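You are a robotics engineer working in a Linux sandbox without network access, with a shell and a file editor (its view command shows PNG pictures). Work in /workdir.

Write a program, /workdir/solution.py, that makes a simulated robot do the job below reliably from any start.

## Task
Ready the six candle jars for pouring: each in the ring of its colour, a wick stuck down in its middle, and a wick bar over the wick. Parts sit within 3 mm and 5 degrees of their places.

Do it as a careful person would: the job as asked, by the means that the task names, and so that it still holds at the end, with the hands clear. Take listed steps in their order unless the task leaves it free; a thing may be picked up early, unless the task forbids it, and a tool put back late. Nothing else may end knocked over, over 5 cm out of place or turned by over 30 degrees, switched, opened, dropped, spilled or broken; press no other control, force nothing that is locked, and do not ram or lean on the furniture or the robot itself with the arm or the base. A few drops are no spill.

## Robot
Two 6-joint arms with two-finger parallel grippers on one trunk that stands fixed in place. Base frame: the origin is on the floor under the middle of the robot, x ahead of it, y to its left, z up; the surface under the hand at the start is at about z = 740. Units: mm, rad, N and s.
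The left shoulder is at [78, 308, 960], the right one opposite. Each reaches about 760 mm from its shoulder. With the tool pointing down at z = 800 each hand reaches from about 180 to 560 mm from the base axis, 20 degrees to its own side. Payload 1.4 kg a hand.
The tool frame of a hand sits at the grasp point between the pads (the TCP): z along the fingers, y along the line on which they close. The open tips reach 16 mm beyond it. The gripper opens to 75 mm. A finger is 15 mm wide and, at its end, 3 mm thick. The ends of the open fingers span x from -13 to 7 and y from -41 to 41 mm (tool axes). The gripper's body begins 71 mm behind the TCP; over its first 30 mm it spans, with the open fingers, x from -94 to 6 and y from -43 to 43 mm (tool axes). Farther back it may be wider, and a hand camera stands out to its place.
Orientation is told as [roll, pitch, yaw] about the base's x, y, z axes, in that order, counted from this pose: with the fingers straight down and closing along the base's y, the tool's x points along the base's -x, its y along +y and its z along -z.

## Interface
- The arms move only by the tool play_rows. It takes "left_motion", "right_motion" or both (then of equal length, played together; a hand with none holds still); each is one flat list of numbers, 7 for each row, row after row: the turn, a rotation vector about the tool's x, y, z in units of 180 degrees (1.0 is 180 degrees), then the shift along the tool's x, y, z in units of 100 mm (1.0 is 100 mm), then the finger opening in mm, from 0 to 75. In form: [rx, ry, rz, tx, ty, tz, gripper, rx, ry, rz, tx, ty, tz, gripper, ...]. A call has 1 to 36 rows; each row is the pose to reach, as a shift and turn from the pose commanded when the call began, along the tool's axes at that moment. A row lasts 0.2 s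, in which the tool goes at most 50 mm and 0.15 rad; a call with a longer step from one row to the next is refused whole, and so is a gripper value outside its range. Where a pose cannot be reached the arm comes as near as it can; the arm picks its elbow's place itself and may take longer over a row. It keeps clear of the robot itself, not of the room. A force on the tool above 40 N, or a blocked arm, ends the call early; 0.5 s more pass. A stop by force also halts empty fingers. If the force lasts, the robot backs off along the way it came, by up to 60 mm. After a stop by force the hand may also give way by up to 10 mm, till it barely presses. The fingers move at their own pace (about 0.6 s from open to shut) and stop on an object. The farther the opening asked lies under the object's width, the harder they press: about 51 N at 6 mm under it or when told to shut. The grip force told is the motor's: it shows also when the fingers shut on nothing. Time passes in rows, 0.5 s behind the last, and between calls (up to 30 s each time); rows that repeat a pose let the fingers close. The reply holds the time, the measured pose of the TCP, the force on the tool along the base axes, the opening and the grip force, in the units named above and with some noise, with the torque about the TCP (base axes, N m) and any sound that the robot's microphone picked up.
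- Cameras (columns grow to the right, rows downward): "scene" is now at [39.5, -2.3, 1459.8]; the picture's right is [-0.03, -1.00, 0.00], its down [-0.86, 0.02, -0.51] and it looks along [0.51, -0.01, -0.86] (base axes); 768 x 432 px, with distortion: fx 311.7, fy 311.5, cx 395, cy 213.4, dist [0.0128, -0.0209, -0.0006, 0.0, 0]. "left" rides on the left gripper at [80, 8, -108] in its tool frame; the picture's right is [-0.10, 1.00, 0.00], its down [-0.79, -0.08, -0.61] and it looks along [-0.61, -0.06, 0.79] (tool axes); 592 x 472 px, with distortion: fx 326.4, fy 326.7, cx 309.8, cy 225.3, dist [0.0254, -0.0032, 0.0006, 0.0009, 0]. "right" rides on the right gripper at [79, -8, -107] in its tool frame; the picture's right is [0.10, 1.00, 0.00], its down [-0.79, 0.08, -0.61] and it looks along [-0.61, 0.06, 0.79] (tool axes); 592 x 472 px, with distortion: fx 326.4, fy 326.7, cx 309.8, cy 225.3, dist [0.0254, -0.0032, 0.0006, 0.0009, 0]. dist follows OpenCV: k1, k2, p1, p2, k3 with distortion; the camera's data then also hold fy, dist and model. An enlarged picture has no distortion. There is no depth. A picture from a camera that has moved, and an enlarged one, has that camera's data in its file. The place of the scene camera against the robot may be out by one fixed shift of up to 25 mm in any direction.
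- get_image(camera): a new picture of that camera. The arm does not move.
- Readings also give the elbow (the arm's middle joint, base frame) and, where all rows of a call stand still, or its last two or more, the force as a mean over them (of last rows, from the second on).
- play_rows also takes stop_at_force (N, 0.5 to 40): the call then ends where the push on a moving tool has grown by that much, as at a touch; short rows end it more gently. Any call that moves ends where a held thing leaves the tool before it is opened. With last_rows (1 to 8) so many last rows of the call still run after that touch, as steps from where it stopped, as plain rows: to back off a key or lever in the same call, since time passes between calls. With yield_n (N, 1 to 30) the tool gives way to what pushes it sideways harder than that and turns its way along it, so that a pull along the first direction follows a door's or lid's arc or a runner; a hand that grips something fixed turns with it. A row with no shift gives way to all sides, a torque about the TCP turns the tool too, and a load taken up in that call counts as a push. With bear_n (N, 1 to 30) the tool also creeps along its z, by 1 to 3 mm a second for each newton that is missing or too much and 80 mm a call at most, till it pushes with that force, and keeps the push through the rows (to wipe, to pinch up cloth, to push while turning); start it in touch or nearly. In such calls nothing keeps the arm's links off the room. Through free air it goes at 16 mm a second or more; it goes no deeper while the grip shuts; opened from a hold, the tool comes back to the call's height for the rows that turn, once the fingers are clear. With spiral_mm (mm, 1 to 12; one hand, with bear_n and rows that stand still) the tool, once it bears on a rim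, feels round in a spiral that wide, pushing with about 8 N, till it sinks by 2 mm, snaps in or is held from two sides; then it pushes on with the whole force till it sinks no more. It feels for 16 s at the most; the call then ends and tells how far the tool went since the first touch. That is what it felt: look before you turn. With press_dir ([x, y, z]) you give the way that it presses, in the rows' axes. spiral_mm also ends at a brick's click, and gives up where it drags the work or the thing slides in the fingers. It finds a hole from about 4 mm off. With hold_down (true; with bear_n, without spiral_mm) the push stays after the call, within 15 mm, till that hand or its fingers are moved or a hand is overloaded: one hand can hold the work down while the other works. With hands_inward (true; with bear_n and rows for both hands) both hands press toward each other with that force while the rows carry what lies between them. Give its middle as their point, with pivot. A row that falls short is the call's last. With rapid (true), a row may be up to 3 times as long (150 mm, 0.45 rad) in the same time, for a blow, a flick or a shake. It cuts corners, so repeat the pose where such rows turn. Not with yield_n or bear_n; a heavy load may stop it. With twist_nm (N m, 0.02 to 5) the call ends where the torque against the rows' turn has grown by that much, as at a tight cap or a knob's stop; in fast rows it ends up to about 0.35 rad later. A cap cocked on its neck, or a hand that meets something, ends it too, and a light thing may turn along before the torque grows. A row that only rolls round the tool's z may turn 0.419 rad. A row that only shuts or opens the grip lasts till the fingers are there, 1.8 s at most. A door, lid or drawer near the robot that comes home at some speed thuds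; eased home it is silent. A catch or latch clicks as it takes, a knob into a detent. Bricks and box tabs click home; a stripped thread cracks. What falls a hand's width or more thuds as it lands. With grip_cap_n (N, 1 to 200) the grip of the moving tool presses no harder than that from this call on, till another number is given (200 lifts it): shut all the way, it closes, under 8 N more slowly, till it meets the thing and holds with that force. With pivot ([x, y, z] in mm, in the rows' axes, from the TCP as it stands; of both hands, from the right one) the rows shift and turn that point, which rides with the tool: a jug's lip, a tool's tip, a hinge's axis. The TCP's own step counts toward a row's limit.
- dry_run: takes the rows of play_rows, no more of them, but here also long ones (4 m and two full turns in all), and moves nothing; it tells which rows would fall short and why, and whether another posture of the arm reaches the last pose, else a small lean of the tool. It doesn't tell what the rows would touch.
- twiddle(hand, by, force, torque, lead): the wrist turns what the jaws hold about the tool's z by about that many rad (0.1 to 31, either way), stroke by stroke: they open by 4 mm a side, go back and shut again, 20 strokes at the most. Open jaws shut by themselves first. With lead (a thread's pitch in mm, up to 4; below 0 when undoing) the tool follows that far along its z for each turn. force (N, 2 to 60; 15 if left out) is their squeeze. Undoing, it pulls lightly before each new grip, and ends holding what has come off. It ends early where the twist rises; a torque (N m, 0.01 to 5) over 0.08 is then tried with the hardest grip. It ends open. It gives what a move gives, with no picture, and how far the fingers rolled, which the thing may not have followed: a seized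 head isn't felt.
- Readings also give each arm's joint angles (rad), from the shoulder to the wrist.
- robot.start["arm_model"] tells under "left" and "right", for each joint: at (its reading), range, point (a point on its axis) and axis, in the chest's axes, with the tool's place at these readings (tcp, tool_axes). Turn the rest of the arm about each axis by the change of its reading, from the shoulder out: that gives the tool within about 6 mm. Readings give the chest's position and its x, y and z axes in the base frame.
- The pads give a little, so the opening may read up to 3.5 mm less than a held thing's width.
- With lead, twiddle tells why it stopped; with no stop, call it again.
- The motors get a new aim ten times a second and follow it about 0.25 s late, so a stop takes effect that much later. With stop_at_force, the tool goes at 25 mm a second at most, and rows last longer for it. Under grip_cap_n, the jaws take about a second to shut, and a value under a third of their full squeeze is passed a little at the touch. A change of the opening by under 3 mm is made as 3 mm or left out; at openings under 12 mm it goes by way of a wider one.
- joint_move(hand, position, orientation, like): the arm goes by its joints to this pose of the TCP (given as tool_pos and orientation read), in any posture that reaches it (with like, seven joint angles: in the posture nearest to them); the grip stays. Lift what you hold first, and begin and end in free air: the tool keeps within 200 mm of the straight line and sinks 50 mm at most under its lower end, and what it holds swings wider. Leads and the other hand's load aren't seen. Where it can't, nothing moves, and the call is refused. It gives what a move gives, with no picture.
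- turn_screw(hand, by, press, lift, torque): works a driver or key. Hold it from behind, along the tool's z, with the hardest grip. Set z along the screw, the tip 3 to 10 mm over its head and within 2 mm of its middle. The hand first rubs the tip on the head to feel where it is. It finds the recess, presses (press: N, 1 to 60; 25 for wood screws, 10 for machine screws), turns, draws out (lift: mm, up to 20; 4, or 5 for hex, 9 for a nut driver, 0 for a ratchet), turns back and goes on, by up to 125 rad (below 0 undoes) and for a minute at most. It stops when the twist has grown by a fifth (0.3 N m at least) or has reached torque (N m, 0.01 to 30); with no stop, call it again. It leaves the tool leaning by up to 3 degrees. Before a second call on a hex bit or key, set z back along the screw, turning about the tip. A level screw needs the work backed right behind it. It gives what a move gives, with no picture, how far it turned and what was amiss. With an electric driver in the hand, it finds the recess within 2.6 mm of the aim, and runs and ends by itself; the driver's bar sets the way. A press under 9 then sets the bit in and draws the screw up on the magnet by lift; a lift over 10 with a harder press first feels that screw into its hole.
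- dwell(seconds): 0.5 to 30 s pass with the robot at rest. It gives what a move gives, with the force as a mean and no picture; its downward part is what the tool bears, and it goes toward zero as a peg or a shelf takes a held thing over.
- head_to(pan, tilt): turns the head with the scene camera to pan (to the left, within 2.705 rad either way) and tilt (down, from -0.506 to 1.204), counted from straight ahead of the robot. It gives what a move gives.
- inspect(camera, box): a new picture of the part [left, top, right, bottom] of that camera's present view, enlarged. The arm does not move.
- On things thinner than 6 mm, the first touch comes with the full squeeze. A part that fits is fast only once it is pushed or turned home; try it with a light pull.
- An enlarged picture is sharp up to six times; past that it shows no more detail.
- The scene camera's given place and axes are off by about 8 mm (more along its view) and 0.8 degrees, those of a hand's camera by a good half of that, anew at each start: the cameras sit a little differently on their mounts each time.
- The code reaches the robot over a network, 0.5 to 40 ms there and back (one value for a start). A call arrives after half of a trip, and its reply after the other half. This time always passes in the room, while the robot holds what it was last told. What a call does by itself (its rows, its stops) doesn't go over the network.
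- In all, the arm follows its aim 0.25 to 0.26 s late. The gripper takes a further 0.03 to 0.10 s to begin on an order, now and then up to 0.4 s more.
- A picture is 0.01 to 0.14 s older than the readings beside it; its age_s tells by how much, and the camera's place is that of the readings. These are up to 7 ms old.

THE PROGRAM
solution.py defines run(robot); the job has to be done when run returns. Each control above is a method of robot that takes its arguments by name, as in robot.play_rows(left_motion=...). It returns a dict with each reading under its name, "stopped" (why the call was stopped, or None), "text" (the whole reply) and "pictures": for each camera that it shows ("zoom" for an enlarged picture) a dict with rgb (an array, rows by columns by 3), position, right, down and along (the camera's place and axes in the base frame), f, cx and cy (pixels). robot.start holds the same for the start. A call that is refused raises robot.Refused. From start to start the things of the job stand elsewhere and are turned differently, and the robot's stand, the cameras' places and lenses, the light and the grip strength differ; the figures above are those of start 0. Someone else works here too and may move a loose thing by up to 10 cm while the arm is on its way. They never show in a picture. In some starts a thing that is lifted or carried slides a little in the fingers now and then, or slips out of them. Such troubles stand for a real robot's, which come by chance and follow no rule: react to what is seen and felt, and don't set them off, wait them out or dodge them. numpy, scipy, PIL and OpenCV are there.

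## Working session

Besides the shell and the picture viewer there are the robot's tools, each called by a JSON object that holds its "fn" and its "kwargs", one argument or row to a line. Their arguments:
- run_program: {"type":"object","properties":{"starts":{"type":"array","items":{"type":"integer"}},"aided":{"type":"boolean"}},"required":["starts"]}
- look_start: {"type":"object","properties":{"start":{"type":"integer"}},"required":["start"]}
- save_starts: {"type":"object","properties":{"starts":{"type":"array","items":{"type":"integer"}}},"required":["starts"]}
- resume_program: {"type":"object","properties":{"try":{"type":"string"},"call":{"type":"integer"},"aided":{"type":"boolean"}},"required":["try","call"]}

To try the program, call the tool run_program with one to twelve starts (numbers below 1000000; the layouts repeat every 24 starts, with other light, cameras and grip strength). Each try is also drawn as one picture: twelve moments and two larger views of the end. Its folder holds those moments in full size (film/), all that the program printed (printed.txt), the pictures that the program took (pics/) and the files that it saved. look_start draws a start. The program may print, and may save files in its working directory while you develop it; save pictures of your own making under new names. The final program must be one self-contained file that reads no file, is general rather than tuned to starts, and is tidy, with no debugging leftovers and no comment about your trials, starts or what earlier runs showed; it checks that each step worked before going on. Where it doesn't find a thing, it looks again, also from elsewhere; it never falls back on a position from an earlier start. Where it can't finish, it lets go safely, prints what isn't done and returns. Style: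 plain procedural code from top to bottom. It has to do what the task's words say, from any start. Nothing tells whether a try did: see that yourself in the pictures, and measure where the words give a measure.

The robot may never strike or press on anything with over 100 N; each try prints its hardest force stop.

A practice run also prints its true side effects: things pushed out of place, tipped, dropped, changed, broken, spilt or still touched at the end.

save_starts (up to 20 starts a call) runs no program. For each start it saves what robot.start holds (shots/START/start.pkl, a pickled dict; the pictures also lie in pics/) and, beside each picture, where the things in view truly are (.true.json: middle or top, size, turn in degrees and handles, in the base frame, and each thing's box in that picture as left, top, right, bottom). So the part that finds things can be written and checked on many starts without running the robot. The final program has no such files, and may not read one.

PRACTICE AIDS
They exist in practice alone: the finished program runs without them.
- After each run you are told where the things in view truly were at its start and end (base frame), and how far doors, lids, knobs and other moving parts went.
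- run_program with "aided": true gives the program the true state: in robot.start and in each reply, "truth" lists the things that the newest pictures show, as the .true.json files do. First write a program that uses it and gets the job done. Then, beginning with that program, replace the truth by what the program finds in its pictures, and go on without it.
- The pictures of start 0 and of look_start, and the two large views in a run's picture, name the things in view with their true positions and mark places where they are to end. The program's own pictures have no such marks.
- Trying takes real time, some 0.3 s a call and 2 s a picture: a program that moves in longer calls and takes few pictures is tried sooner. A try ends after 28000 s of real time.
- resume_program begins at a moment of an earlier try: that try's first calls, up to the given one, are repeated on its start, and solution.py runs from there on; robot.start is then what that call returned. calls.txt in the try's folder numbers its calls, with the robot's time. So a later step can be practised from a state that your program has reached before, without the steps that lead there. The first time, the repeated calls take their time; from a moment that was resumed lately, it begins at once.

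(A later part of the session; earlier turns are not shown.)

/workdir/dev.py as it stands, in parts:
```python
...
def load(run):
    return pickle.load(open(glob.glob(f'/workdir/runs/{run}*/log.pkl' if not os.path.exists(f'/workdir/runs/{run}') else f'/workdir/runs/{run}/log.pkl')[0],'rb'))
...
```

{"fn": "run_program", "kwargs": {
  "starts": [0,1,2,3,4,5,6,7,8,10,12,19],
  "aided": true
}}

```text
start 0: the program ran to its end; ended at 274 s after 223 calls; force stops 0; side effects: none; picture: runs/048_start0/film.png
truly, at the start (base frame, mm): candle jar middle [517.0, 211.0, 770.0], turned -45.0 degrees; tabbed wick middle [377.0, -306.0, 789.0], turned -108.0 degrees; wick bar middle [559.0, -293.0, 747.0], turned 13.0 degrees; candle jar middle [303.0, -108.0, 770.0], turned 122.0 degrees; tabbed wick middle [359.0, -363.0, 789.0], turned -108.0 degrees; wick bar middle [562.0, -372.0, 747.0], turned 5.0 degrees; candle jar middle [685.0, 166.0, 770.0], turned -120.0 degrees; tabbed wick middle [340.0, -420.0, 789.0], turned -108.0 degrees; wick bar middle [663.0, -318.0, 747.0], turned -85.0 degrees; candle jar middle [578.0, 342.0, 770.0], turned -28.0 degrees; tabbed wick middle [434.0, -324.0, 789.0], turned -108.0 degrees; wick bar middle [560.0, -430.0, 747.0], turned 10.0 degrees; candle jar middle [350.0, 404.0, 770.0], turned -88.0 degrees; tabbed wick middle [416.0, -381.0, 789.0], turned -108.0 degrees; wick bar middle [656.0, -503.0, 747.0], turned -13.0 degrees; candle jar middle [402.0, 80.0, 770.0], turned 150.0 degrees
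truly, at the end (base frame, mm): candle jar middle [517.0, 211.0, 770.0], turned -45.0 degrees; tabbed wick middle [377.0, -305.0, 789.0], turned -108.0 degrees; wick bar middle [559.0, -293.0, 747.0], turned 13.0 degrees; candle jar middle [567.0, -202.0, 782.0], turned 96.0 degrees; tabbed wick middle [359.0, -363.0, 789.0], turned -108.0 degrees; wick bar middle [562.0, -372.0, 747.0], turned 5.0 degrees; candle jar middle [685.0, 166.0, 770.0], turned -120.0 degrees; tabbed wick middle [340.0, -420.0, 789.0], turned -108.0 degrees; wick bar middle [663.0, -318.0, 747.0], turned -85.0 degrees; candle jar middle [578.0, 342.0, 770.0], turned -28.0 degrees; tabbed wick middle [434.0, -324.0, 789.0], turned -108.0 degrees; wick bar middle [560.0, -430.0, 747.0], turned 10.0 degrees; candle jar middle [350.0, 404.0, 770.0], turned -88.0 degrees; tabbed wick middle [416.0, -381.0, 789.0], turned -108.0 degrees; wick bar middle [656.0, -503.0, 747.0], turned -13.0 degrees; candle jar middle [402.0, 80.0, 770.0], turned 150.0 degrees
tuck else 'f'); save_log()
               ~~~~~~~~~^^^^^^^^^^^^
  File "solution.py", line 2027, in tilt_test
    wick.pose=pose(jar.pose[:3,3]+JAR_FLOOR*EZ+after); wick.looks=0
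                   ~~~~~~~~~~~~~~~~~~~~~~~~~~~^~~~~~
TypeError: unsupported operand type(s) for +: 'float' and 'NoneType'

2

start 1: the program ran to its end; ended at 661 s after 486 calls; force stops 0; side effects: none; picture: runs/048_start1/film.png
truly, at the start (base frame, mm): candle jar middle [377.0, 417.0, 770.0], turned 139.0 degrees; tabbed wick middle [415.0, -225.0, 789.0], turned -104.0 degrees; wick bar middle [698.0, -96.0, 747.0], turned 92.0 degrees; candle jar middle [529.0, 289.0, 770.0], turned -10.0 degrees; tabbed wick middle [400.0, -284.0, 789.0], turned -104.0 degrees; wick bar middle [657.0, -237.0, 747.0], turned 137.0 degrees; candle jar middle [614.0, 201.0, 770.0], turned -56.0 degrees; tabbed wick middle [386.0, -342.0, 789.0], turned -104.0 degrees; wick bar middle [589.0, -311.0, 747.0], turned -9.0 degrees; candle jar middle [500.0, 462.0, 770.0], turned 94.0 degrees; tabbed wick middle [473.0, -240.0, 789.0], turned -104.0 degrees; wick bar middle [707.0, -319.0, 747.0], turned -27.0 degrees; candle jar middle [623.0, 329.0, 770.0], turned 147.0 degrees; tabbed wick middle [458.0, -298.0, 789.0], turned -104.0 degrees; wick bar middle [571.0, -372.0, 747.0], turned 30.0 degrees; candle jar middle [312.0, 291.0, 770.0], turned -55.0 degrees
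truly, at the end (base frame, mm): candle jar middle [377.0, 417.0, 770.0], turned 139.0 degrees; tabbed wick middle [312.0, -174.0, 790.0], turned -154.0 degrees; wick bar middle [698.0, -96.0, 747.0], turned 92.0 degrees; candle jar middle [529.0, 289.0, 770.0], turned -10.0 degrees; tabbed wick middle [400.0, -284.0, 789.0], turned -104.0 degrees; wick bar middle [657.0, -237.0, 747.0], turned 137.0 degrees; candle jar middle [666.0, 202.0, 770.0], turned -53.0 degrees; tabbed wick middle [386.0, -342.0, 789.0], turned -104.0 degrees; wick bar middle [589.0, -311.0, 747.0], turned -9.0 degrees; candle jar middle [311.0, -171.0, 770.0], turned -58.0 degrees; tabbed wick middle [315.0, 70.0, 784.0], turned -56.0 degrees; wick bar middle [707.0, -319.0, 747.0], turned -27.0 degrees; candle jar middle [623.0, 329.0, 770.0], turned 147.0 degrees; tabbed wick middle [458.0, -298.0, 789.0], turned -104.0 degrees; wick bar middle [571.0, -372.0, 747.0], turned 30.0 degrees; candle jar middle [312.0, 291.0, 770.0], turned -55.0 degrees
Setback: the jar is not where it was.
Setback: the wick is not seen in the hand.
Setback: the fingers do not get down to the wick.
Setback: the wick is not where it was.
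Setback: the jar is not seen in its ring.
, line 1799, in press_wick
    stance = press_stance(scene, wick)
  File "solution.py", line 1330, in press_stance
    for _, yaw, _, _ in ways_round(arm, "wick", wick.pose, "press"):
                                                ^^^^^^^^^
AttributeError: 'NoneType' object has no attribute 'pose'

0 SfSS

start 2: the program ran to its end; ended at 1149 s after 868 calls; force stops 0; side effects: none; picture: runs/048_start2/film.png
truly, at the start (base frame, mm): candle jar middle [728.0, 355.0, 770.0], turned 6.0 degrees; tabbed wick middle [324.0, -126.0, 789.0], turned -67.0 degrees; wick bar middle [539.0, -123.0, 747.0], turned 4.0 degrees; candle jar middle [338.0, 301.0, 770.0], turned 117.0 degrees; tabbed wick middle [348.0, -181.0, 789.0], turned -67.0 degrees; wick bar middle [616.0, -125.0, 747.0], turned -101.0 degrees; candle jar middle [328.0, 182.0, 770.0], turned -166.0 degrees; tabbed wick middle [372.0, -236.0, 789.0], turned -67.0 degrees; wick bar middle [553.0, -237.0, 747.0], turned 18.0 degrees; candle jar middle [628.0, 404.0, 770.0], turned -118.0 degrees; tabbed wick middle [379.0, -102.0, 789.0], turned -67.0 degrees; wick bar middle [703.0, -222.0, 747.0], turned -156.0 degrees; candle jar middle [526.0, 295.0, 770.0], turned -35.0 degrees; tabbed wick middle [403.0, -157.0, 789.0], turned -67.0 degrees; wick bar middle [517.0, -340.0, 747.0], turned -156.0 degrees; candle jar middle [501.0, 490.0, 770.0], turned 169.0 degrees
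truly, at the end (base frame, mm): candle jar middle [728.0, 355.0, 770.0], turned 6.0 degrees; tabbed wick middle [481.0, 101.0, 802.0], turned 130.0 degrees; wick bar middle [539.0, -123.0, 747.0], turned 4.0 degrees; candle jar middle [474.0, 89.0, 782.0], turned 131.0 degrees; tabbed wick middle [348.0, -181.0, 789.0], turned -67.0 degrees; wick bar middle [616.0, -125.0, 747.0], turned -101.0 degrees; candle jar middle [328.0, 182.0, 770.0], turned -166.0 degrees; tabbed wick middle [372.0, -236.0, 789.0], turned -67.0 degrees; wick bar middle [553.0, -237.0, 747.0], turned 18.0 degrees; candle jar middle [628.0, 404.0, 770.0], turned -118.0 degrees; tabbed wick middle [379.0, -102.0, 789.0], turned -67.0 degrees; wick bar middle [703.0, -222.0, 747.0], turned -156.0 degrees; candle jar middle [526.0, 295.0, 770.0], turned -35.0 degrees; tabbed wick middle [403.0, -157.0, 789.0], turned -67.0 degrees; wick bar middle [517.0, -340.0, 747.0], turned -156.0 degrees; candle jar middle [501.0, 490.0, 770.0], turned 169.0 degrees
Setback: the wick is not seen at its ring.
Setback: the wick is not seen at its ring.
4 fSSffSffff

start 3: the program ran to its end; ended at 301 s after 240 calls; force stops 0; side effects: cd wick0 is still touched; picture: runs/048_start3/film.png
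truly, at the start (base frame, mm): candle jar middle [319.0, 328.0, 770.0], turned -21.0 degrees; tabbed wick middle [345.0, -209.0, 789.0], turned -109.0 degrees; wick bar middle [600.0, -210.0, 747.0], turned -5.0 degrees; candle jar middle [355.0, 40.0, 770.0], turned -156.0 degrees; tabbed wick middle [326.0, -266.0, 789.0], turned -109.0 degrees; wick bar middle [568.0, -252.0, 747.0], turned -1.0 degrees; candle jar middle [493.0, 372.0, 770.0], turned -174.0 degrees; tabbed wick middle [306.0, -323.0, 789.0], turned -109.0 degrees; wick bar middle [521.0, -307.0, 747.0], turned 15.0 degrees; candle jar middle [505.0, 233.0, 770.0], turned -49.0 degrees; tabbed wick middle [402.0, -229.0, 789.0], turned -109.0 degrees; wick bar middle [504.0, -383.0, 747.0], turned -24.0 degrees; candle jar middle [728.0, 324.0, 770.0], turned -63.0 degrees; tabbed wick middle [383.0, -286.0, 789.0], turned -109.0 degrees; wick bar middle [674.0, -332.0, 747.0], turned -17.0 degrees; candle jar middle [635.0, 302.0, 770.0], turned 92.0 degrees
truly, at the end (base frame, mm): candle jar middle [319.0, 328.0, 770.0], turned -21.0 degrees; tabbed wick middle [566.0, 81.0, 802.0], turned -85.0 degrees; wick bar middle [600.0, -210.0, 747.0], turned -5.0 degrees; candle jar middle [355.0, 40.0, 770.0], turned -156.0 degrees; tabbed wick middle [325.0, -266.0, 789.0], turned -109.0 degrees; wick bar middle [568.0, -252.0, 747.0], turned -1.0 degrees; tabbed wick middle [306.0, -323.0, 789.0], turned -109.0 degrees; wick bar middle [521.0, -307.0, 747.0], turned 15.0 degrees; candle jar middle [567.0, 81.0, 782.0], turned -79.0 degrees; tabbed wick middle [402.0, -229.0, 789.0], turned -109.0 degrees; wick bar middle [504.0, -383.0, 747.0], turned -24.0 degrees; candle jar middle [728.0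, 324.0, 770.0], turned -63.0 degrees; tabbed wick middle [382.0, -286.0, 789.0], turned -109.0 degrees; wick bar middle [674.0, -332.0, 747.0], turned -17.0 degrees; candle jar middle [635.0, 302.0, 770.0], turned 92.0 degrees; tabbed wick middle [363.0, -343.0, 789.0], turned -109.0 degrees
", line 644, in follow
    play(arm, rows)
    ~~~~^^^^^^^^^^^
  File "solution.py", line 612, in play
    raise Trouble(reply["stopped"] or "the %s arm fell short" % arm.hand)
<run_path>.Trouble: stopped in row 7 (left hand): the held thing left the tool; the commanded pose is now the measured one

0 S

start 4: the program ran to its end; ended at 1051 s after 809 calls; force stops 0; side effects: none; picture: runs/048_start4/film.png
truly, at the start (base frame, mm): tabbed wick middle [362.0, -225.0, 789.0], turned -89.0 degrees; wick bar middle [711.0, -236.0, 747.0], turned -124.0 degrees; candle jar middle [486.0, 209.0, 770.0], turned 137.0 degrees; tabbed wick middle [363.0, -285.0, 789.0], turned -89.0 degrees; wick bar middle [563.0, -295.0, 747.0], turned 13.0 degrees; candle jar middle [499.0, 343.0, 770.0], turned -127.0 degrees; tabbed wick middle [364.0, -345.0, 789.0], turned -89.0 degrees; wick bar middle [525.0, -372.0, 747.0], turned -3.0 degrees; candle jar middle [672.0, 211.0, 770.0], turned -167.0 degrees; tabbed wick middle [422.0, -224.0, 789.0], turned -89.0 degrees; wick bar middle [640.0, -387.0, 747.0], turned 13.0 degrees; candle jar middle [625.0, 381.0, 770.0], turned -15.0 degrees; tabbed wick middle [423.0, -284.0, 789.0], turned -89.0 degrees; wick bar middle [552.0, -474.0, 747.0], turned -26.0 degrees; candle jar middle [399.0, 116.0, 770.0], turned 30.0 degrees; tabbed wick middle [424.0, -344.0, 789.0], turned -89.0 degrees
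truly, at the end (base frame, mm): tabbed wick middle [617.0, 34.0, 802.0], turned -49.0 degrees; wick bar middle [711.0, -236.0, 747.0], turned -124.0 degrees; candle jar middle [486.0, 209.0, 770.0], turned 137.0 degrees; tabbed wick middle [363.0, -285.0, 789.0], turned -89.0 degrees; wick bar middle [563.0, -295.0, 747.0], turned 13.0 degrees; candle jar middle [616.0, 32.0, 782.0], turned -171.0 degrees; tabbed wick middle [364.0, -345.0, 789.0], turned -89.0 degrees; wick bar middle [525.0, -372.0, 747.0], turned -3.0 degrees; candle jar middle [672.0, 211.0, 770.0], turned -167.0 degrees; tabbed wick middle [422.0, -224.0, 789.0], turned -89.0 degrees; wick bar middle [640.0, -387.0, 747.0], turned 13.0 degrees; candle jar middle [625.0, 381.0, 770.0], turned -15.0 degrees; tabbed wick middle [423.0, -284.0, 789.0], turned -89.0 degrees; wick bar middle [552.0, -474.0, 747.0], turned -26.0 degrees; candle jar middle [399.0, 116.0, 770.0], turned 30.0 degrees; tabbed wick middle [424.0, -344.0, 789.0], turned -89.0 degrees
", line 644, in follow
    play(arm, rows)
    ~~~~^^^^^^^^^^^
  File "solution.py", line 612, in play
    raise Trouble(reply["stopped"] or "the %s arm fell short" % arm.hand)
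<run_path>.Trouble: stopped in row 6 (left hand): the held thing left the tool; the commanded pose is now the measured one

0 SSfSfSfSS

start 5: the program ran to its end; ended at 1120 s after 867 calls; force stops 0; side effects: none; picture: runs/048_start5/film.png
truly, at the start (base frame, mm): candle jar middle [417.0, 259.0, 770.0], turned 14.0 degrees; tabbed wick middle [311.0, -139.0, 789.0], turned -80.0 degrees; wick bar middle [568.0, -164.0, 747.0], turned 9.0 degrees; candle jar middle [344.0, 58.0, 770.0], turned 66.0 degrees; tabbed wick middle [322.0, -198.0, 789.0], turned -80.0 degrees; wick bar middle [518.0, -234.0, 747.0], turned -1.0 degrees; candle jar middle [536.0, 276.0, 770.0], turned -102.0 degrees; tabbed wick middle [333.0, -257.0, 789.0], turned -80.0 degrees; wick bar middle [667.0, -207.0, 747.0], turned 77.0 degrees; candle jar middle [627.0, 261.0, 770.0], turned -118.0 degrees; tabbed wick middle [370.0, -128.0, 789.0], turned -80.0 degrees; wick bar middle [701.0, -300.0, 747.0], turned -17.0 degrees; candle jar middle [585.0, 403.0, 770.0], turned -76.0 degrees; tabbed wick middle [381.0, -187.0, 789.0], turned -80.0 degrees; wick bar middle [491.0, -386.0, 747.0], turned -9.0 degrees; candle jar middle [320.0, 288.0, 770.0], turned 149.0 degrees
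truly, at the end (base frame, mm): candle jar middle [417.0, 259.0, 770.0], turned 14.0 degrees; tabbed wick middle [311.0, -139.0, 789.0], turned -80.0 degrees; wick bar middle [568.0, -164.0, 747.0], turned 9.0 degrees; candle jar middle [344.0, 58.0, 770.0], turned 66.0 degrees; tabbed wick middle [566.0, 41.0, 802.0], turned 144.0 degrees; wick bar middle [518.0, -234.0, 747.0], turned -1.0 degrees; candle jar middle [536.0, 276.0, 770.0], turned -102.0 degrees; tabbed wick middle [333.0, -257.0, 789.0], turned -80.0 degrees; wick bar middle [667.0, -207.0, 747.0], turned 77.0 degrees; candle jar middle [627.0, 261.0, 770.0], turned -118.0 degrees; tabbed wick middle [370.0, -128.0, 789.0], turned -80.0 degrees; wick bar middle [701.0, -300.0, 747.0], turned -17.0 degrees; candle jar middle [566.0, 41.0, 782.0], turned -111.0 degrees; tabbed wick middle [381.0, -187.0, 789.0], turned -80.0 degrees; wick bar middle [491.0, -386.0, 747.0], turned -9.0 degrees; candle jar middle [320.0, 288.0, 770.0], turned 149.0 degrees
1 SSSfffSffS|S

start 6: the program ran to its end; ended at 1124 s after 835 calls; force stops 0; side effects: none; picture: runs/048_start6/film.png
truly, at the start (base frame, mm): candle jar middle [509.0, 299.0, 770.0], turned 146.0 degrees; tabbed wick middle [364.0, -241.0, 789.0], turned -92.0 degrees; wick bar middle [578.0, -259.0, 747.0], turned 5.0 degrees; candle jar middle [735.0, 323.0, 770.0], turned -135.0 degrees; tabbed wick middle [362.0, -301.0, 789.0], turned -92.0 degrees; wick bar middle [691.0, -278.0, 747.0], turned 14.0 degrees; candle jar middle [630.0, 272.0, 770.0], turned -39.0 degrees; tabbed wick middle [360.0, -361.0, 789.0], turned -92.0 degrees; wick bar middle [667.0, -341.0, 747.0], turned -25.0 degrees;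 candle jar middle [600.0, 177.0, 770.0], turned -33.0 degrees; tabbed wick middle [424.0, -243.0, 789.0], turned -92.0 degrees; wick bar middle [518.0, -373.0, 747.0], turned 1.0 degrees; candle jar middle [395.0, 103.0, 770.0], turned -11.0 degrees; tabbed wick middle [422.0, -303.0, 789.0], turned -92.0 degrees; candle jar middle [698.0, 158.0, 770.0], turned -70.0 degrees; tabbed wick middle [420.0, -363.0, 789.0], turned -92.0 degrees
truly, at the end (base frame, mm): candle jar middle [524.0, 32.0, 782.0], turned 116.0 degrees; tabbed wick middle [364.0, -241.0, 789.0], turned -92.0 degrees; wick bar middle [578.0, -259.0, 747.0], turned 5.0 degrees; candle jar middle [735.0, 323.0, 770.0], turned -135.0 degrees; tabbed wick middle [362.0, -301.0, 789.0], turned -92.0 degrees; wick bar middle [691.0, -278.0, 747.0], turned 14.0 degrees; candle jar middle [630.0, 272.0, 770.0], turned -39.0 degrees; tabbed wick middle [360.0, -361.0, 789.0], turned -92.0 degrees; wick bar middle [667.0, -341.0, 747.0], turned -25.0 degrees; candle jar middle [600.0, 177.0, 770.0], turned -33.0 degrees; tabbed wick middle [514.0, 23.0, 802.0], turned -49.0 degrees; wick bar middle [518.0, -373.0, 747.0], turned 1.0 degrees; candle jar middle [395.0, 103.0, 770.0], turned -11.0 degrees; tabbed wick middle [422.0, -303.0, 789.0], turned -92.0 degrees; wick bar middle [575.0, -429.0, 747.0], turned -11.0 degrees; candle jar middle [698.0, 158.0, 770.0], turned -70.0 degrees
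3 SSSSSSSSSS|f

start 7: the program ran to its end; ended at 484 s after 369 calls; force stops 1, the hardest at 40 N; side effects: none; picture: runs/048_start7/film.png
truly, at the start (base frame, mm): candle jar middle [484.0, 341.0, 770.0], turned -21.0 degrees; tabbed wick middle [317.0, -314.0, 789.0], turned -62.0 degrees; wick bar middle [655.0, -245.0, 747.0], turned 67.0 degrees; candle jar middle [343.0, -86.0, 770.0], turned 168.0 degrees; tabbed wick middle [346.0, -367.0, 789.0], turned -62.0 degrees; wick bar middle [623.0, -328.0, 747.0], turned 3.0 degrees; candle jar middle [331.0, 228.0, 770.0], turned 113.0 degrees; tabbed wick middle [374.0, -420.0, 789.0], turned -62.0 degrees; wick bar middle [621.0, -405.0, 747.0], turned -14.0 degrees; candle jar middle [574.0, 190.0, 770.0], turned -110.0 degrees; tabbed wick middle [370.0, -285.0, 789.0], turned -62.0 degrees; wick bar middle [715.0, -415.0, 747.0], turned 22.0 degrees; candle jar middle [444.0, 196.0, 770.0], turned 40.0 degrees; tabbed wick middle [399.0, -338.0, 789.0], turned -62.0 degrees; wick bar middle [548.0, -536.0, 747.0], turned -85.0 degrees; candle jar middle [717.0, 336.0, 770.0], turned -58.0 degrees
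truly, at the end (base frame, mm): candle jar middle [484.0, 341.0, 770.0], turned -21.0 degrees; tabbed wick middle [317.0, -314.0, 789.0], turned -62.0 degrees; wick bar middle [655.0, -245.0, 747.0], turned 67.0 degrees; candle jar middle [565.0, -202.0, 782.0], turned 144.0 degrees; wick bar middle [623.0, -328.0, 747.0], turned 3.0 degrees; candle jar middle [331.0, 228.0, 770.0], turned 113.0 degrees; tabbed wick middle [562.0, -189.0, 802.0], turned 60.0 degrees; wick bar middle [621.0, -405.0, 747.0], turned -14.0 degrees; candle jar middle [574.0, 190.0, 770.0], turned -110.0 degrees; tabbed wick middle [370.0, -285.0, 789.0], turned -62.0 degrees; wick bar middle [715.0, -415.0, 747.0], turned 22.0 degrees; candle jar middle [444.0, 196.0, 770.0], turned 40.0 degrees; tabbed wick middle [399.0, -338.0, 789.0], turned -62.0 degrees; wick bar middle [548.0, -536.0, 747.0], turned -85.0 degrees; candle jar middle [717.0, 336.0, 770.0], turned -58.0 degrees; tabbed wick middle [427.0, -391.0, 789.0], turned -62.0 degrees
Setback: the wick is not seen at its ring.
^^^
  File "solution.py", line 612, in play
    raise Trouble(reply["stopped"] or "the %s arm fell short" % arm.hand)
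<run_path>.Trouble: stopped in row 31 (right hand): the force on the tool passed its limit at 40 N (the readings are from after the stop); the commanded pose is now the measured one

2 fSf

start 8: the program ran to its end; ended at 975 s after 762 calls; force stops 0; side effects: none; picture: runs/048_start8/film.png
truly, at the start (base frame, mm): candle jar middle [350.0, 164.0, 770.0], turned 35.0 degrees; tabbed wick middle [366.0, -114.0, 789.0], turned -91.0 degrees; wick bar middle [626.0, -79.0, 747.0], turned 3.0 degrees; candle jar middle [731.0, 427.0, 770.0], turned 100.0 degrees; tabbed wick middle [364.0, -174.0, 789.0], turned -91.0 degrees; wick bar middle [539.0, -140.0, 747.0], turned -170.0 degrees; candle jar middle [448.0, 484.0, 770.0], turned -110.0 degrees; tabbed wick middle [363.0, -234.0, 789.0], turned -91.0 degrees; wick bar middle [515.0, -251.0, 747.0], turned -22.0 degrees; candle jar middle [675.0, 289.0, 770.0], turned 66.0 degrees; tabbed wick middle [426.0, -115.0, 789.0], turned -91.0 degrees; wick bar middle [652.0, -249.0, 747.0], turned -9.0 degrees; candle jar middle [315.0, 335.0, 770.0], turned -158.0 degrees; tabbed wick middle [424.0, -175.0, 789.0], turned -91.0 degrees; wick bar middle [548.0, -318.0, 747.0], turned 157.0 degrees; candle jar middle [615.0, 397.0, 770.0], turned 128.0 degrees
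truly, at the end (base frame, mm): candle jar middle [350.0, 164.0, 770.0], turned 35.0 degrees; tabbed wick middle [476.0, 91.0, 802.0], turned -30.0 degrees; wick bar middle [626.0, -79.0, 747.0], turned 3.0 degrees; candle jar middle [731.0, 427.0, 770.0], turned 100.0 degrees; tabbed wick middle [364.0, -174.0, 789.0], turned -92.0 degrees; wick bar middle [539.0, -140.0, 747.0], turned -170.0 degrees; candle jar middle [448.0, 484.0, 770.0], turned -110.0 degrees; tabbed wick middle [363.0, -234.0, 789.0], turned -92.0 degrees; wick bar middle [515.0, -251.0, 747.0], turned -22.0 degrees; candle jar middle [675.0, 289.0, 770.0], turned 66.0 degrees; tabbed wick middle [426.0, -115.0, 789.0], turned -92.0 degrees; wick bar middle [652.0, -249.0, 747.0], turned -9.0 degrees; candle jar middle [315.0, 335.0, 770.0], turned -158.0 degrees; tabbed wick middle [424.0, -175.0, 789.0], turned -92.0 degrees; wick bar middle [548.0, -318.0, 747.0], turned 157.0 degrees; candle jar middle [473.0, 90.0, 782.0], turned 94.0 degrees
4 SSSSSSSfSS

start 10: the program ran to its end; ended at 1081 s after 836 calls; force stops 0; side effects: none; picture: runs/048_start10/film.png
truly, at the start (base frame, mm): candle jar middle [528.0, 159.0, 770.0], turned 23.0 degrees; tabbed wick middle [325.0, -295.0, 789.0], turned -73.0 degrees; wick bar middle [639.0, -246.0, 747.0], turned -16.0 degrees; candle jar middle [365.0, 152.0, 770.0], turned -115.0 degrees; tabbed wick middle [343.0, -352.0, 789.0], turned -73.0 degrees; wick bar middle [554.0, -318.0, 747.0], turned 24.0 degrees; candle jar middle [457.0, 342.0, 770.0], turned 58.0 degrees; tabbed wick middle [361.0, -410.0, 789.0], turned -73.0 degrees; wick bar middle [755.0, -323.0, 747.0], turned 3.0 degrees; candle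 jar middle [698.0, 232.0, 770.0], turned -37.0 degrees; tabbed wick middle [383.0, -277.0, 789.0], turned -73.0 degrees; wick bar middle [556.0, -377.0, 747.0], turned 168.0 degrees; candle jar middle [265.0, 284.0, 770.0], turned -94.0 degrees; tabbed wick middle [400.0, -335.0, 789.0], turned -73.0 degrees; wick bar middle [459.0, -496.0, 747.0], turned 30.0 degrees; candle jar middle [351.0, 27.0, 770.0], turned -114.0 degrees
truly, at the end (base frame, mm): candle jar middle [528.0, 159.0, 770.0], turned 23.0 degrees; tabbed wick middle [325.0, -295.0, 789.0], turned -73.0 degrees; wick bar middle [639.0, -246.0, 747.0], turned -16.0 degrees; candle jar middle [365.0, 152.0, 770.0], turned -115.0 degrees; tabbed wick middle [343.0, -352.0, 789.0], turned -73.0 degrees; wick bar middle [554.0, -318.0, 747.0], turned 24.0 degrees; candle jar middle [457.0, 342.0, 770.0], turned 58.0 degrees; tabbed wick middle [361.0, -410.0, 789.0], turned -73.0 degrees; wick bar middle [755.0, -323.0, 747.0], turned 3.0 degrees; candle jar middle [698.0, 232.0, 770.0], turned -37.0 degrees; tabbed wick middle [466.0, -50.0, 802.0], turned -37.0 degrees; wick bar middle [556.0, -377.0, 747.0], turned 168.0 degrees; candle jar middle [265.0, 284.0, 770.0], turned -94.0 degrees; tabbed wick middle [400.0, -335.0, 789.0], turned -73.0 degrees; wick bar middle [459.0, -496.0, 747.0], turned 30.0 degrees; candle jar middle [475.0, -60.0, 782.0], turned -177.0 degrees
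Setback: the wick is not seen at its ring.
4 SSfSSSSffS|f

start 12: the program ran to its end; ended at 244 s after 191 calls; force stops 0; side effects: none; picture: runs/048_start12/film.png
truly, at the start (base frame, mm): candle jar middle [517.0, 314.0, 770.0], turned -142.0 degrees; tabbed wick middle [397.0, -199.0, 789.0], turned -72.0 degrees; wick bar middle [586.0, -111.0, 747.0], turned 5.0 degrees; candle jar middle [347.0, 268.0, 770.0], turned 43.0 degrees; tabbed wick middle [416.0, -256.0, 789.0], turned -72.0 degrees; wick bar middle [614.0, -158.0, 747.0], turned 9.0 degrees; candle jar middle [765.0, 402.0, 770.0], turned -149.0 degrees; tabbed wick middle [434.0, -313.0, 789.0], turned -72.0 degrees; wick bar middle [585.0, -209.0, 747.0], turned 8.0 degrees; candle jar middle [539.0, 420.0, 770.0], turned 132.0 degrees; tabbed wick middle [454.0, -180.0, 789.0], turned -72.0 degrees; wick bar middle [721.0, -226.0, 747.0], turned 16.0 degrees; candle jar middle [232.0, 283.0, 770.0], turned 88.0 degrees; tabbed wick middle [473.0, -237.0, 789.0], turned -72.0 degrees; wick bar middle [591.0, -282.0, 747.0], turned 10.0 degrees; candle jar middle [314.0, 105.0, 770.0], turned 112.0 degrees
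truly, at the end (base frame, mm): candle jar middle [517.0, 314.0, 770.0], turned -142.0 degrees; tabbed wick middle [397.0, -198.0, 789.0], turned -72.0 degrees; wick bar middle [586.0, -111.0, 747.0], turned 5.0 degrees; candle jar middle [347.0, 268.0, 770.0], turned 43.0 degrees; tabbed wick middle [416.0, -255.0, 789.0], turned -72.0 degrees; wick bar middle [614.0, -158.0, 747.0], turned 9.0 degrees; candle jar middle [765.0, 402.0, 770.0], turned -149.0 degrees; tabbed wick middle [434.0, -313.0, 789.0], turned -72.0 degrees; wick bar middle [585.0, -209.0, 747.0], turned 8.0 degrees; candle jar middle [539.0, 420.0, 770.0], turned 132.0 degrees; tabbed wick middle [454.0, -180.0, 789.0], turned -72.0 degrees; wick bar middle [721.0, -226.0, 747.0], turned 16.0 degrees; candle jar middle [232.0, 283.0, 770.0], turned 88.0 degrees; tabbed wick middle [473.0, -237.0, 789.0], turned -72.0 degrees; wick bar middle [591.0, -282.0, 747.0], turned 10.0 degrees; candle jar middle [474.0, 90.0, 782.0], turned 109.0 degrees
tuck else 'f'); save_log()
               ~~~~~~~~~^^^^^^^^^^^^
  File "solution.py", line 2027, in tilt_test
    wick.pose=pose(jar.pose[:3,3]+JAR_FLOOR*EZ+after); wick.looks=0
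                   ~~~~~~~~~~~~~~~~~~~~~~~~~~~^~~~~~
TypeError: unsupported operand type(s) for +: 'float' and 'NoneType'

4

start 19: the program ran to its end; ended at 1124 s after 857 calls; force stops 0; side effects: none; picture: runs/048_start19/film.png
truly, at the start (base frame, mm): candle jar middle [522.0, 254.0, 770.0], turned 78.0 degrees; tabbed wick middle [301.0, -172.0, 789.0], turned -78.0 degrees; wick bar middle [502.0, -258.0, 747.0], turned -26.0 degrees; candle jar middle [623.0, 194.0, 770.0], turned 77.0 degrees; tabbed wick middle [313.0, -231.0, 789.0], turned -78.0 degrees; wick bar middle [595.0, -253.0, 747.0], turned 0.0 degrees; candle jar middle [248.0, 243.0, 770.0], turned 77.0 degrees; tabbed wick middle [325.0, -290.0, 789.0], turned -78.0 degrees; wick bar middle [773.0, -227.0, 747.0], turned -173.0 degrees; candle jar middle [712.0, 392.0, 770.0], turned 129.0 degrees; tabbed wick middle [360.0, -160.0, 789.0], turned -78.0 degrees; wick bar middle [706.0, -271.0, 747.0], turned -5.0 degrees; candle jar middle [394.0, 401.0, 770.0], turned 43.0 degrees; tabbed wick middle [372.0, -219.0, 789.0], turned -78.0 degrees; wick bar middle [588.0, -398.0, 747.0], turned 14.0 degrees; candle jar middle [327.0, 66.0, 770.0], turned 120.0 degrees
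truly, at the end (base frame, mm): candle jar middle [522.0, 254.0, 770.0], turned 78.0 degrees; tabbed wick middle [568.0, 79.0, 802.0], turned 103.0 degrees; wick bar middle [502.0, -258.0, 747.0], turned -26.0 degrees; candle jar middle [623.0, 194.0, 770.0], turned 77.0 degrees; tabbed wick middle [313.0, -231.0, 789.0], turned -78.0 degrees; wick bar middle [595.0, -253.0, 747.0], turned 0.0 degrees; candle jar middle [565.0, 82.0, 782.0], turned 160.0 degrees; tabbed wick middle [325.0, -290.0, 789.0], turned -78.0 degrees; wick bar middle [773.0, -227.0, 747.0], turned -173.0 degrees; candle jar middle [712.0, 392.0, 770.0], turned 129.0 degrees; tabbed wick middle [360.0, -160.0, 789.0], turned -78.0 degrees; wick bar middle [706.0, -271.0, 747.0], turned -5.0 degrees; candle jar middle [394.0, 401.0, 770.0], turned 43.0 degrees; tabbed wick middle [372.0, -219.0, 789.0], turned -78.0 degrees; wick bar middle [588.0, -398.0, 747.0], turned 14.0 degrees; candle jar middle [327.0, 66.0, 770.0], turned 120.0 degrees
0 fSfSSSffSS
```

```bash
cd /workdir && cat > t55.py <<'EOF'
import pickle,glob,sys,numpy as np
np.set_printoptions(precision=2,suppress=True,linewidth=200)
rows=[]
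for run in sorted(glob.glob('runs/%s_start*'%sys.argv[1])):
    try: L=pickle.load(open(run+'/log.pkl','rb'))
    except Exception as e: print(run,e); continue
    cur=None
    for e in L:
        if e[0]!='note': continue
        if e[1]=='TRIAL': cur=dict(run=run.split('start')[1],ring=e[3][0],var=e[3][1],was=e[3][2],p=None)
        elif e[1]=='PRESSED' and cur: cur['p']=e[3]
        elif e[1]=='RESULT' and cur: cur['res']=e[3][0]; cur['ba']=e[3][1:]; rows.append(cur); cur=None
pickle.dump(rows,open('rows%s.pkl'%sys.argv[1],'wb'))
for r in sorted(rows,key=lambda r:(bool(r['res']),np.linalg.norm(r['p'][4][:2]) if r['p'] else 9)):
    if r['p'] is None: print(r['run'],r['ring'],r['var'],r['was'],r['res'],r['ba']); continue
    ring,F,f0,felt,drift,roll,miss,off,plunge,tilt,bend,dq1,dq2,bias=r['p']
    print('%2s r%d %s w%d %s f%4.1f/%4.1f d%5.2f %5.2f %5.2f roll%5.2f off%s pl%4.1f t%2.0f b%2.0f'%(r['run'],ring,'%.0f%d%d'%r['var'],r['was'],'S' if r['res'] else 'f',f0,felt,*drift,roll,off.round(1),plunge[2],tilt,bend),dq2.round().astype(int)[1:5], int(np.abs(dq1).max()))
EOF
python3 t55.py 048
```

```text
 7 r2 514 w1 f f 0.4/ 6.4 d 0.02  0.00 -0.08 roll 0.16 off[ 0.3  0.3 -0.1] pl-0.9 t25 b67 [ 5  2 -2 -2] 0
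 2 r4 514 w1 f f 0.6/ 6.1 d-0.03 -0.09 -0.54 roll-0.11 off[ 1.1 -0.5  1.2] pl-1.0 t25 b74 [ 1  3 -1  0] 0
10 r4 502 w1 f f 0.5/ 3.4 d 0.06 -0.13 -0.05 roll 0.14 off[-0.6  0.  -1. ] pl 0.0 t25 b73 [0 3 0 1] 1
 8 r4 504 w0 f f 0.8/ 4.3 d 0.19 -0.35  0.24 roll 0.09 off[ 1.9 -0.8  1.7] pl-2.2 t25 b72 [1 0 4 0] 2
 5 r1 612 w0 f f 0.2/ 7.4 d-0.21  0.34 -0.07 roll 0.11 off[0.8 0.  0. ] pl-9.4 t33 b50 [ 2  3  0 -2] 0
19 r0 514 w0 f f 0.4/ 5.4 d-0.35  0.39 -0.21 roll 0.12 off[ 2.  -0.8  3.2] pl-3.0 t25 b45 [ 8 -7  9 -1] 1
 2 r4 512 w0 f f-1.0/11.4 d 0.46 -0.25 -0.27 roll-0.03 off[ 0.6 -0.1 -0.4] pl-5.1 t25 b73 [2 2 3 0] 4
10 r4 804 w0 f f 0.9/ 6.6 d-0.01  0.53  0.23 roll 0.05 off[-0.3 -0.1  1.2] pl-1.1 t25 b73 [ 3 -1  5  2] 0
 2 r4 804 w0 f f-0.7/ 3.7 d-0.55 -0.06 -0.50 roll 0.08 off[ 0.6 -0.6 -0.4] pl-2.6 t25 b74 [ 2  0  4 -2] 0
 4 r0 802 w1 f f 0.2/ 7.8 d 0.10 -0.55  0.40 roll-0.33 off[ 0.4 -2.1  1.4] pl-5.3 t40 b45 [ 3  5 -2 -2] 2
 5 r1 512 w0 f f 0.7/ 5.3 d-0.29  0.52 -0.08 roll-0.04 off[ 0.9 -0.6  3.2] pl-1.3 t33 b50 [2 2 2 2] 1
19 r0 512 w0 f f 0.6/ 6.7 d-0.55  0.25 -0.06 roll 0.02 off[ 1.8 -0.4  1.3] pl-5.1 t25 b44 [ 5 -1  5 -2] 0
 2 r4 812 w0 f f-1.5/ 7.0 d-0.30 -0.54  0.00 roll-0.00 off[-1.  -0.2 -0.7] pl-3.9 t25 b74 [3 0 3 0] 1
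 5 r1 312 w0 f f 0.8/ 5.2 d 0.54  0.31  0.41 roll 0.08 off[ 3.2 -1.3  4. ] pl-1.8 t33 b50 [1 1 6 0] 10
 5 r1 514 w1 f f-0.6/ 6.7 d-0.45  0.51 -0.25 roll-0.05 off[-0.2  0.2 -0.5] pl-4.9 t33 b50 [1 3 1 2] 0
 2 r4 312 w0 f f 0.2/ 3.8 d-0.80 -0.12  0.09 roll 0.02 off[-0.3  0.4 -0.2] pl-2.1 t25 b74 [0 3 1 0] 0
 7 r2 504 w0 f f-0.1/ 3.8 d-0.80 -0.13 -0.30 roll 0.16 off[2.6 0.6 2.3] pl-2.1 t25 b66 [3 1 3 0] 0
19 r0 312 w0 f f-0.9/ 5.1 d 0.85  0.19 -0.21 roll 0.34 off[ 2.4 -0.5 -0.1] pl 1.2 t25 b44 [ 2  1 -2 -2] 3
10 r4 504 w1 f f 0.3/ 4.1 d-0.91 -0.12 -0.13 roll 0.13 off[1.2 0.6 1.9] pl-4.3 t25 b73 [1 1 6 2] 2
 2 r4 504 w1 f f 0.2/ 0.8 d-0.93 -0.39 -0.43 roll-0.11 off[ 0.8 -0.9  1.6] pl-3.5 t25 b73 [ 1  1  5 -2] 2
 4 r0 504 w1 f f 0.7/ 3.2 d-0.98  0.51 -0.12 roll 0.14 off[0.6 0.  1.3] pl-6.0 t40 b45 [ 2 -1  6 -2] 0
 2 r4 502 w0 f f-0.3/ 3.7 d-0.71 -0.94 -0.17 roll 0.05 off[ 1.7 -1.1  2.4] pl-1.1 t25 b74 [ 1  1  1 -1] 2
 4 r0 514 w0 f f 0.3/ 5.5 d-0.38 -1.14 -0.13 roll-0.03 off[ 1.5 -0.9  4.1] pl-3.4 t40 b44 [3 4 1 0] 4
19 r0 612 w0 f f 0.2/ 9.2 d-1.23 -0.21 -0.41 roll-0.10 off[ 0.8 -0.6 -0.4] pl 0.5 t25 b45 [ 3  6  0 -2] 0
 5 r1 814 w1 f f 0.0/ 8.3 d 1.34  0.27  0.26 roll-0.04 off[ 0.8 -1.1  2.3] pl-9.6 t33 b49 [5 0 4 2] 7
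 1 r0 312 w1 f f-0.1/ 3.8 d-1.35 -0.29  0.10 roll-0.17 off[ 1.  -0.6  2.7] pl 1.0 t25 b46 [ 2 -1 11 -1] 3
10 4 False True False (array([ 0., -1.,  0.]), array([-9., 10.,  0.]))
6 3 False True False (array([3., 5., 0.]), array([-10.,  -9.,   0.]))
 8 r4 312 w1 S f 0.0/ 3.9 d-0.03 -0.06 -0.11 roll 0.10 off[ 0.7 -0.4  1.8] pl-4.1 t25 b72 [0 1 1 0] 0
 1 r0 804 w0 S f-0.5/ 6.2 d 0.04  0.06 -0.30 roll-0.01 off[ 2.2 -0.8 -0.2] pl-8.1 t25 b46 [ 5  0  2 -1] 2
 6 r3 502 w1 S f 1.3/ 4.3 d 0.09 -0.01 -0.10 roll-0.07 off[ 1.  -0.7  1.7] pl-2.4 t25 b45 [1 1 1 0] 0
19 r0 814 w0 S f-1.0/ 9.0 d 0.03  0.09  0.33 roll 0.17 off[ 0.6 -0.2  0.7] pl-9.2 t25 b45 [ 8 -5  7  0] 0
 4 r0 812 w1 S f 0.9/10.2 d 0.12  0.02 -0.06 roll-0.01 off[ 0.1 -0.3  1.5] pl-3.7 t40 b46 [ 5  3  0 -2] 0
 4 r0 312 w0 S f-0.9/ 5.8 d-0.01 -0.13 -0.05 roll-0.27 off[ 0.6 -1.1  2. ] pl 0.8 t40 b44 [ 4 -2  1  0] 0
19 r0 804 w0 S f 1.5/ 6.5 d-0.07  0.11  0.04 roll 0.11 off[ 2.6 -0.8  5.2] pl 0.7 t25 b44 [ 2  5 -1  0] 1
10 r4 814 w0 S f-1.1/ 9.5 d 0.01 -0.14 -0.11 roll 0.02 off[1.5 0.8 0.6] pl-3.1 t25 b73 [3 2 2 0] 0
 8 r4 802 w0 S f 0.0/ 8.4 d 0.13  0.11  0.20 roll 0.03 off[ 0.9 -0.8  1.2] pl-2.0 t25 b71 [-1  4 -2  0] 2
 6 r3 804 w1 S f-0.4/ 6.9 d 0.14  0.10 -0.18 roll 0.15 off[ 2.2 -1.   5.7] pl-5.2 t25 b44 [ 0  5 -1  0] 2
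 8 r4 514 w1 S f-0.6/ 7.0 d-0.16 -0.07  0.27 roll 0.18 off[-0.2  0.8 -0.6] pl-1.7 t25 b71 [0 0 4 0] 0
 6 r3 512 w0 S f-0.7/ 6.7 d 0.17 -0.03  0.04 roll-0.11 off[ 1.2 -0.6  1.1] pl-4.6 t25 b46 [-2  8 -4  1] 0
19 r0 502 w1 S f 0.6/ 3.6 d-0.18 -0.00  0.09 roll 0.08 off[0.5 0.1 3.3] pl-1.6 t25 b43 [2 1 0 0] 0
10 r4 612 w1 S f 1.0/ 8.7 d-0.17 -0.08  0.27 roll 0.02 off[0.4 0.1 2.1] pl-0.2 t25 b74 [2 2 0 1] 0
 6 r3 514 w0 S f 1.1/ 6.8 d 0.18 -0.06 -0.03 roll-0.13 off[ 0.4 -0.5  2.7] pl-4.3 t25 b46 [ 0  5 -2  2] 0
 8 r4 804 w1 S f-0.1/ 6.8 d-0.09  0.18  0.32 roll-0.03 off[0.1 0.2 0.4] pl-7.8 t25 b72 [1 1 3 2] 0
 6 r3 612 w1 S f 0.5/ 9.6 d-0.09 -0.20 -0.24 roll 0.17 off[0.6 0.  2.1] pl-5.7 t25 b46 [0 4 1 0] 0
 6 r3 504 w0 S f-0.4/ 4.5 d 0.01 -0.24 -0.08 roll-0.18 off[-0.3 -0.3  1.8] pl-3.0 t25 b46 [ 2 -1  3  2] 0
10 r4 514 w1 S f-0.7/ 7.4 d 0.22 -0.10 -0.18 roll-0.08 off[1.1 0.7 2.1] pl-2.4 t25 b73 [3 1 0 0] 0
 1 r0 514 w0 S f 0.2/ 4.9 d 0.15  0.20 -0.41 roll 0.06 off[0.7 0.1 3.1] pl-1.1 t25 b47 [ 6 -2  4 -2] 0
 5 r1 502 w0 S f-0.2/ 2.3 d 0.18  0.18 -0.09 roll-0.07 off[ 1.6 -0.7  1.7] pl-0.7 t33 b50 [1 2 1 0] 1
 5 r1 504 w0 S f 0.1/ 4.8 d 0.19 -0.18  0.16 roll 0.07 off[ 2.3 -0.6  4.6] pl-5.9 t33 b51 [ 0  3 -1  0] 0
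 3 r0 804 w0 S f 0.1/ 8.0 d-0.26  0.01 -0.02 roll 0.13 off[ 2.3 -0.1  2.1] pl-8.2 t25 b40 [2 4 0 2] 0
 6 r3 312 w0 S f 0.8/ 5.2 d-0.13 -0.23 -0.11 roll-0.01 off[ 0.5  0.4 -1.9] pl-0.3 t25 b44 [ 0  5 -2  0] 0
 8 r4 814 w1 S f-0.3/ 8.9 d 0.29 -0.04  0.02 roll 0.13 off[ 0.3  0.3 -2.5] pl-10.6 t25 b72 [ 3 -3  6  0] 1
 4 r0 502 w0 S f 1.0/ 5.0 d-0.02  0.32 -0.14 roll-0.05 off[-0.2  0.2 -2. ] pl-3.3 t40 b45 [ 2  1  1 -2] 0
 6 r3 812 w1 S f 0.1/10.1 d 0.06  0.32  0.01 roll 0.14 off[ 1.5 -1.   1.2] pl-8.3 t25 b46 [ 0  7 -1 -2] 0
19 r0 812 w0 S f-0.4/ 7.6 d-0.32 -0.06 -0.35 roll 0.03 off[ 2.1 -1.4  1.2] pl-1.2 t25 b45 [ 1  9 -4  0] 0
 6 r3 802 w1 S f-0.5/ 7.6 d-0.33 -0.03 -0.32 roll 0.07 off[0.4 0.1 1.1] pl 0.4 t25 b45 [ 0  6 -1  0] 0
10 r4 312 w0 S f 0.5/ 4.2 d 0.24 -0.24 -0.24 roll 0.08 off[ 0.8  0.6 -0.2] pl 0.9 t25 b73 [2 1 0 0] 0
19 r0 504 w0 S f 0.6/ 4.4 d-0.34 -0.13  0.44 roll-0.02 off[ 0.8 -0.3  1.3] pl-4.6 t25 b44 [ 0  3 -1  0] 0
 2 r4 802 w1 S f-0.5/ 7.2 d-0.37  0.11 -0.26 roll 0.10 off[0.8 0.1 0.7] pl-4.2 t25 b74 [2 0 5 0] 1
 8 r4 812 w0 S f-0.3/ 9.0 d 0.42 -0.15  0.24 roll-0.01 off[ 0.   0.2 -0.8] pl-11.1 t25 b71 [0 2 1 2] 2
 7 r2 812 w0 S f 0.9/ 9.1 d-0.09  0.45 -0.29 roll-0.18 off[ 1.3  0.3 -0.1] pl-2.5 t25 b67 [7 3 2 0] 2
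 2 r4 814 w0 S f 0.5/11.2 d-0.45 -0.08 -0.37 roll 0.02 off[-0.1 -0.6  0.2] pl-8.2 t25 b74 [2 1 4 0] 1
 2 r4 612 w0 S f-0.2/ 9.5 d-0.44  0.14  0.26 roll 0.03 off[0.2 0.5 1.7] pl-3.2 t25 b74 [0 4 1 0] 0
 8 r4 612 w1 S f-0.3/10.1 d-0.02 -0.46  0.11 roll-0.14 off[ 0.5 -0.8  2.4] pl-2.3 t25 b71 [0 2 1 0] 0
 8 r4 512 w1 S f 0.0/ 8.2 d 0.49  0.04 -0.13 roll 0.05 off[ 0.7 -0.6  0.5] pl-0.1 t25 b72 [0 2 0 1] 0
10 r4 512 w1 S f 0.1/ 5.9 d 0.36  0.34 -0.01 roll 0.02 off[2.  1.  3.3] pl-0.5 t25 b73 [ 2  2 -1  0] 1
 8 r4 502 w1 S f 0.5/ 4.6 d 0.43  0.27  0.55 roll 0.03 off[ 0.1 -0.1 -1.1] pl-3.3 t25 b71 [1 0 2 3] 0
 5 r1 812 w0 S f 0.1/ 9.6 d 0.52 -0.13 -0.22 roll-0.04 off[ 0.5 -0.1 -0.1] pl-4.1 t33 b50 [ 3  4  2 -2] 4
10 r4 812 w0 S f-0.2/10.1 d-0.48 -0.26 -0.02 roll-0.36 off[2.3 0.7 0.7] pl-10.1 t25 b73 [3 2 2 0] 1
 4 r0 612 w0 S f 0.2/ 7.5 d-0.40  0.42  0.00 roll-0.06 off[ 1.3 -0.6 -0.3] pl-0.4 t40 b44 [ 6 -3  5 -2] 0
 4 r0 512 w1 S f-0.6/ 7.1 d-0.57  0.19 -0.19 roll 0.10 off[ 0.6 -0.2  3.7] pl-0.2 t40 b45 [ 3  2  2 -4] 0
 6 r3 814 w1 S f-1.9/ 9.6 d 0.33 -0.53  0.42 roll-0.09 off[ 1.8 -0.9  4.3] pl-13.8 t25 b46 [2 3 4 0] 5
 5 r1 802 w1 S f 0.1/ 7.4 d 0.63 -0.00  0.51 roll-0.00 off[ 1.  -0.7  4.3] pl-0.3 t33 b49 [2 3 1 2] 5
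 5 r1 804 w1 S f 0.1/ 7.9 d-0.23  0.59  0.20 roll-0.07 off[ 0.4 -0.5  3.4] pl-2.8 t33 b51 [3 1 3 2] 2
 4 r0 804 w0 S f-0.6/ 6.3 d 0.67 -0.28 -0.16 roll-0.35 off[ 2.3 -2.7  1.9] pl-9.4 t40 b45 [5 0 5 0] 6
10 r4 802 w1 S f-0.1/ 6.7 d 0.72 -0.19 -0.20 roll 0.04 off[1.2 0.6 2.4] pl-0.8 t25 b73 [3 1 3 0] 5
 1 r0 812 w1 S f 0.0/ 9.9 d-0.53  0.60 -0.16 roll 0.11 off[ 2.1 -1.3  4.5] pl-2.5 t25 b46 [ 2  7 -3 -4] 0
19 r0 802 w1 S f 1.2/ 7.1 d 1.40 -0.21 -0.05 roll-0.15 off[ 2.3 -1.2  2.5] pl-1.8 t25 b46 [4 2 2 0] 7
5 1 False True True (array([0., 0., 0.]), array([0., 0., 0.]))
```

```bash
cd /workdir && grep -n "TRIAL\|RESULT\|SETBACK" runs/048_start7/notes.txt; awk '/TRIAL/{n++} n==3' runs/048_start7/notes.txt | grep -v "seat \|held \|board \|confirm" | cut -c1-170 | head -30; cat runs/048_start*/printed.txt | grep -i -c "click\|sound"; python3 - <<'EOF'
import pickle,glob,re,collections
c=collections.Counter()
for run in glob.glob('/workdir/runs/048_start*'):
    for e in pickle.load(open(run+'/log.pkl','rb')):
        if e[0]=='play':
            for l in e[8]['text'].splitlines():
                k=re.sub(r'[-\d.]+','#',l)[:90]
                c[k]+=1
for k,n in c.most_common(40): print(n,k)
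EOF
```

```text
59: 213.6 TRIAL  2 (5.0, 0, 4) False
88: 282.0 RESULT  False [-2.  2.  0.] [-4. 13.  0.]
104: 318.6 TRIAL  2 (8.0, 1, 2) False
133: 388.1 RESULT  True [ 0. -2.  0.] [ 0. -1.  0.]
137: 402.6 TRIAL  2 (5.0, 1, 4) True
166: 468.4 RESULT  False [-1.  5.  0.] [-3. 13.  0.]
169: 474.7 SETBACK  the wick is not seen at its ring
 402.6 TRIAL  2 (5.0, 1, 4) True
 406.1 measure #85 wick 2 None [-2.37  3.68 -0.14] 0.00 0.00
 419.1 PRESSED  2 5.00 0.40 6.40 [ 0.02  0.   -0.08] 0.16 0.65 [ 0.31  0.32 -0.13] [-1.93 -0.03 -0.89] 25.00 67.07 [ 0.14 -0.02 -0.23 -0.2   0.04 -0.01] [ 0.08  4.62  2.0
 420.6 measure #88 wick 2 None [-2.49  4.09 -0.14] 0.00 0.00
 420.6 CHECK  wick 2 1.54 0.00
 434.9 reached  [-0.36  0.22 -1.45]
 436.9 grip  jar [ 9.38  0.   38.1 ] 54.10
 458.3 aimed  1.06 [4.39 1.16 9.8 ]
 459.6 sunk  [ 1.07  0.51 -0.09] 0.60
 460.5 down  [-0.02  0.19 -0.24] 0.77
 463.2 measure #92 jar 2 None [-1.28  0.11 -0.09] 0.00 0.03
 463.2 CHECK  jar 2 0.43 0.03
 468.4 RESULT  False [-1.  5.  0.] [-3. 13.  0.]
 468.4 MOVE  wick [ 587.2 -198.2  757.9]/0.0/0.0 2 right 9.33 [ 587.2 -198.2  827.9]/100.9/165.0 [ 591.5 -211.3  828. ]/-170.5/165.0
 474.7 SETBACK  the wick is not seen at its ring
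0
4243 time_s: #
4243 left_tool_pos: [#, #, #]
4243 left_orientation: [#, #, #]
4243 left_wrist_force: [#, #, #]
4243 left_wrist_torque: [#, #, #]
4243 left_width: #
4243 left_grasp_force: #
4243 left_joint angles: [#, #, #, #, #, #, #]
4243 left_elbow: [#, #, #]
4243 right_tool_pos: [#, #, #]
4243 right_orientation: [#, #, #]
4243 right_wrist_force: [#, #, #]
4243 right_wrist_torque: [#, #, #]
4243 right_width: #
4243 right_grasp_force: #
4243 right_joint angles: [#, #, #, #, #, #, #]
4243 right_elbow: [#, #, #]
4243 chest position: [#, #, #]
4243 chest axes: [[#, #, #], [#, #, #], [#, #, #]]
4243 head pan, tilt: [#, #]
3328 left joints allow a turn about the tool's z of: [#, #]
915 right joints allow a turn about the tool's z of: [#, #]
535 left_mean force: [#, #, #]
535 right_mean force: [#, #, #]
2 stopped in row # (left hand): the held thing left the tool; the commanded pose is now the 
1 stops so far: #, the hardest at # N
1 stopped in row # (right hand): the force on the tool passed its limit at # N (the readings
```

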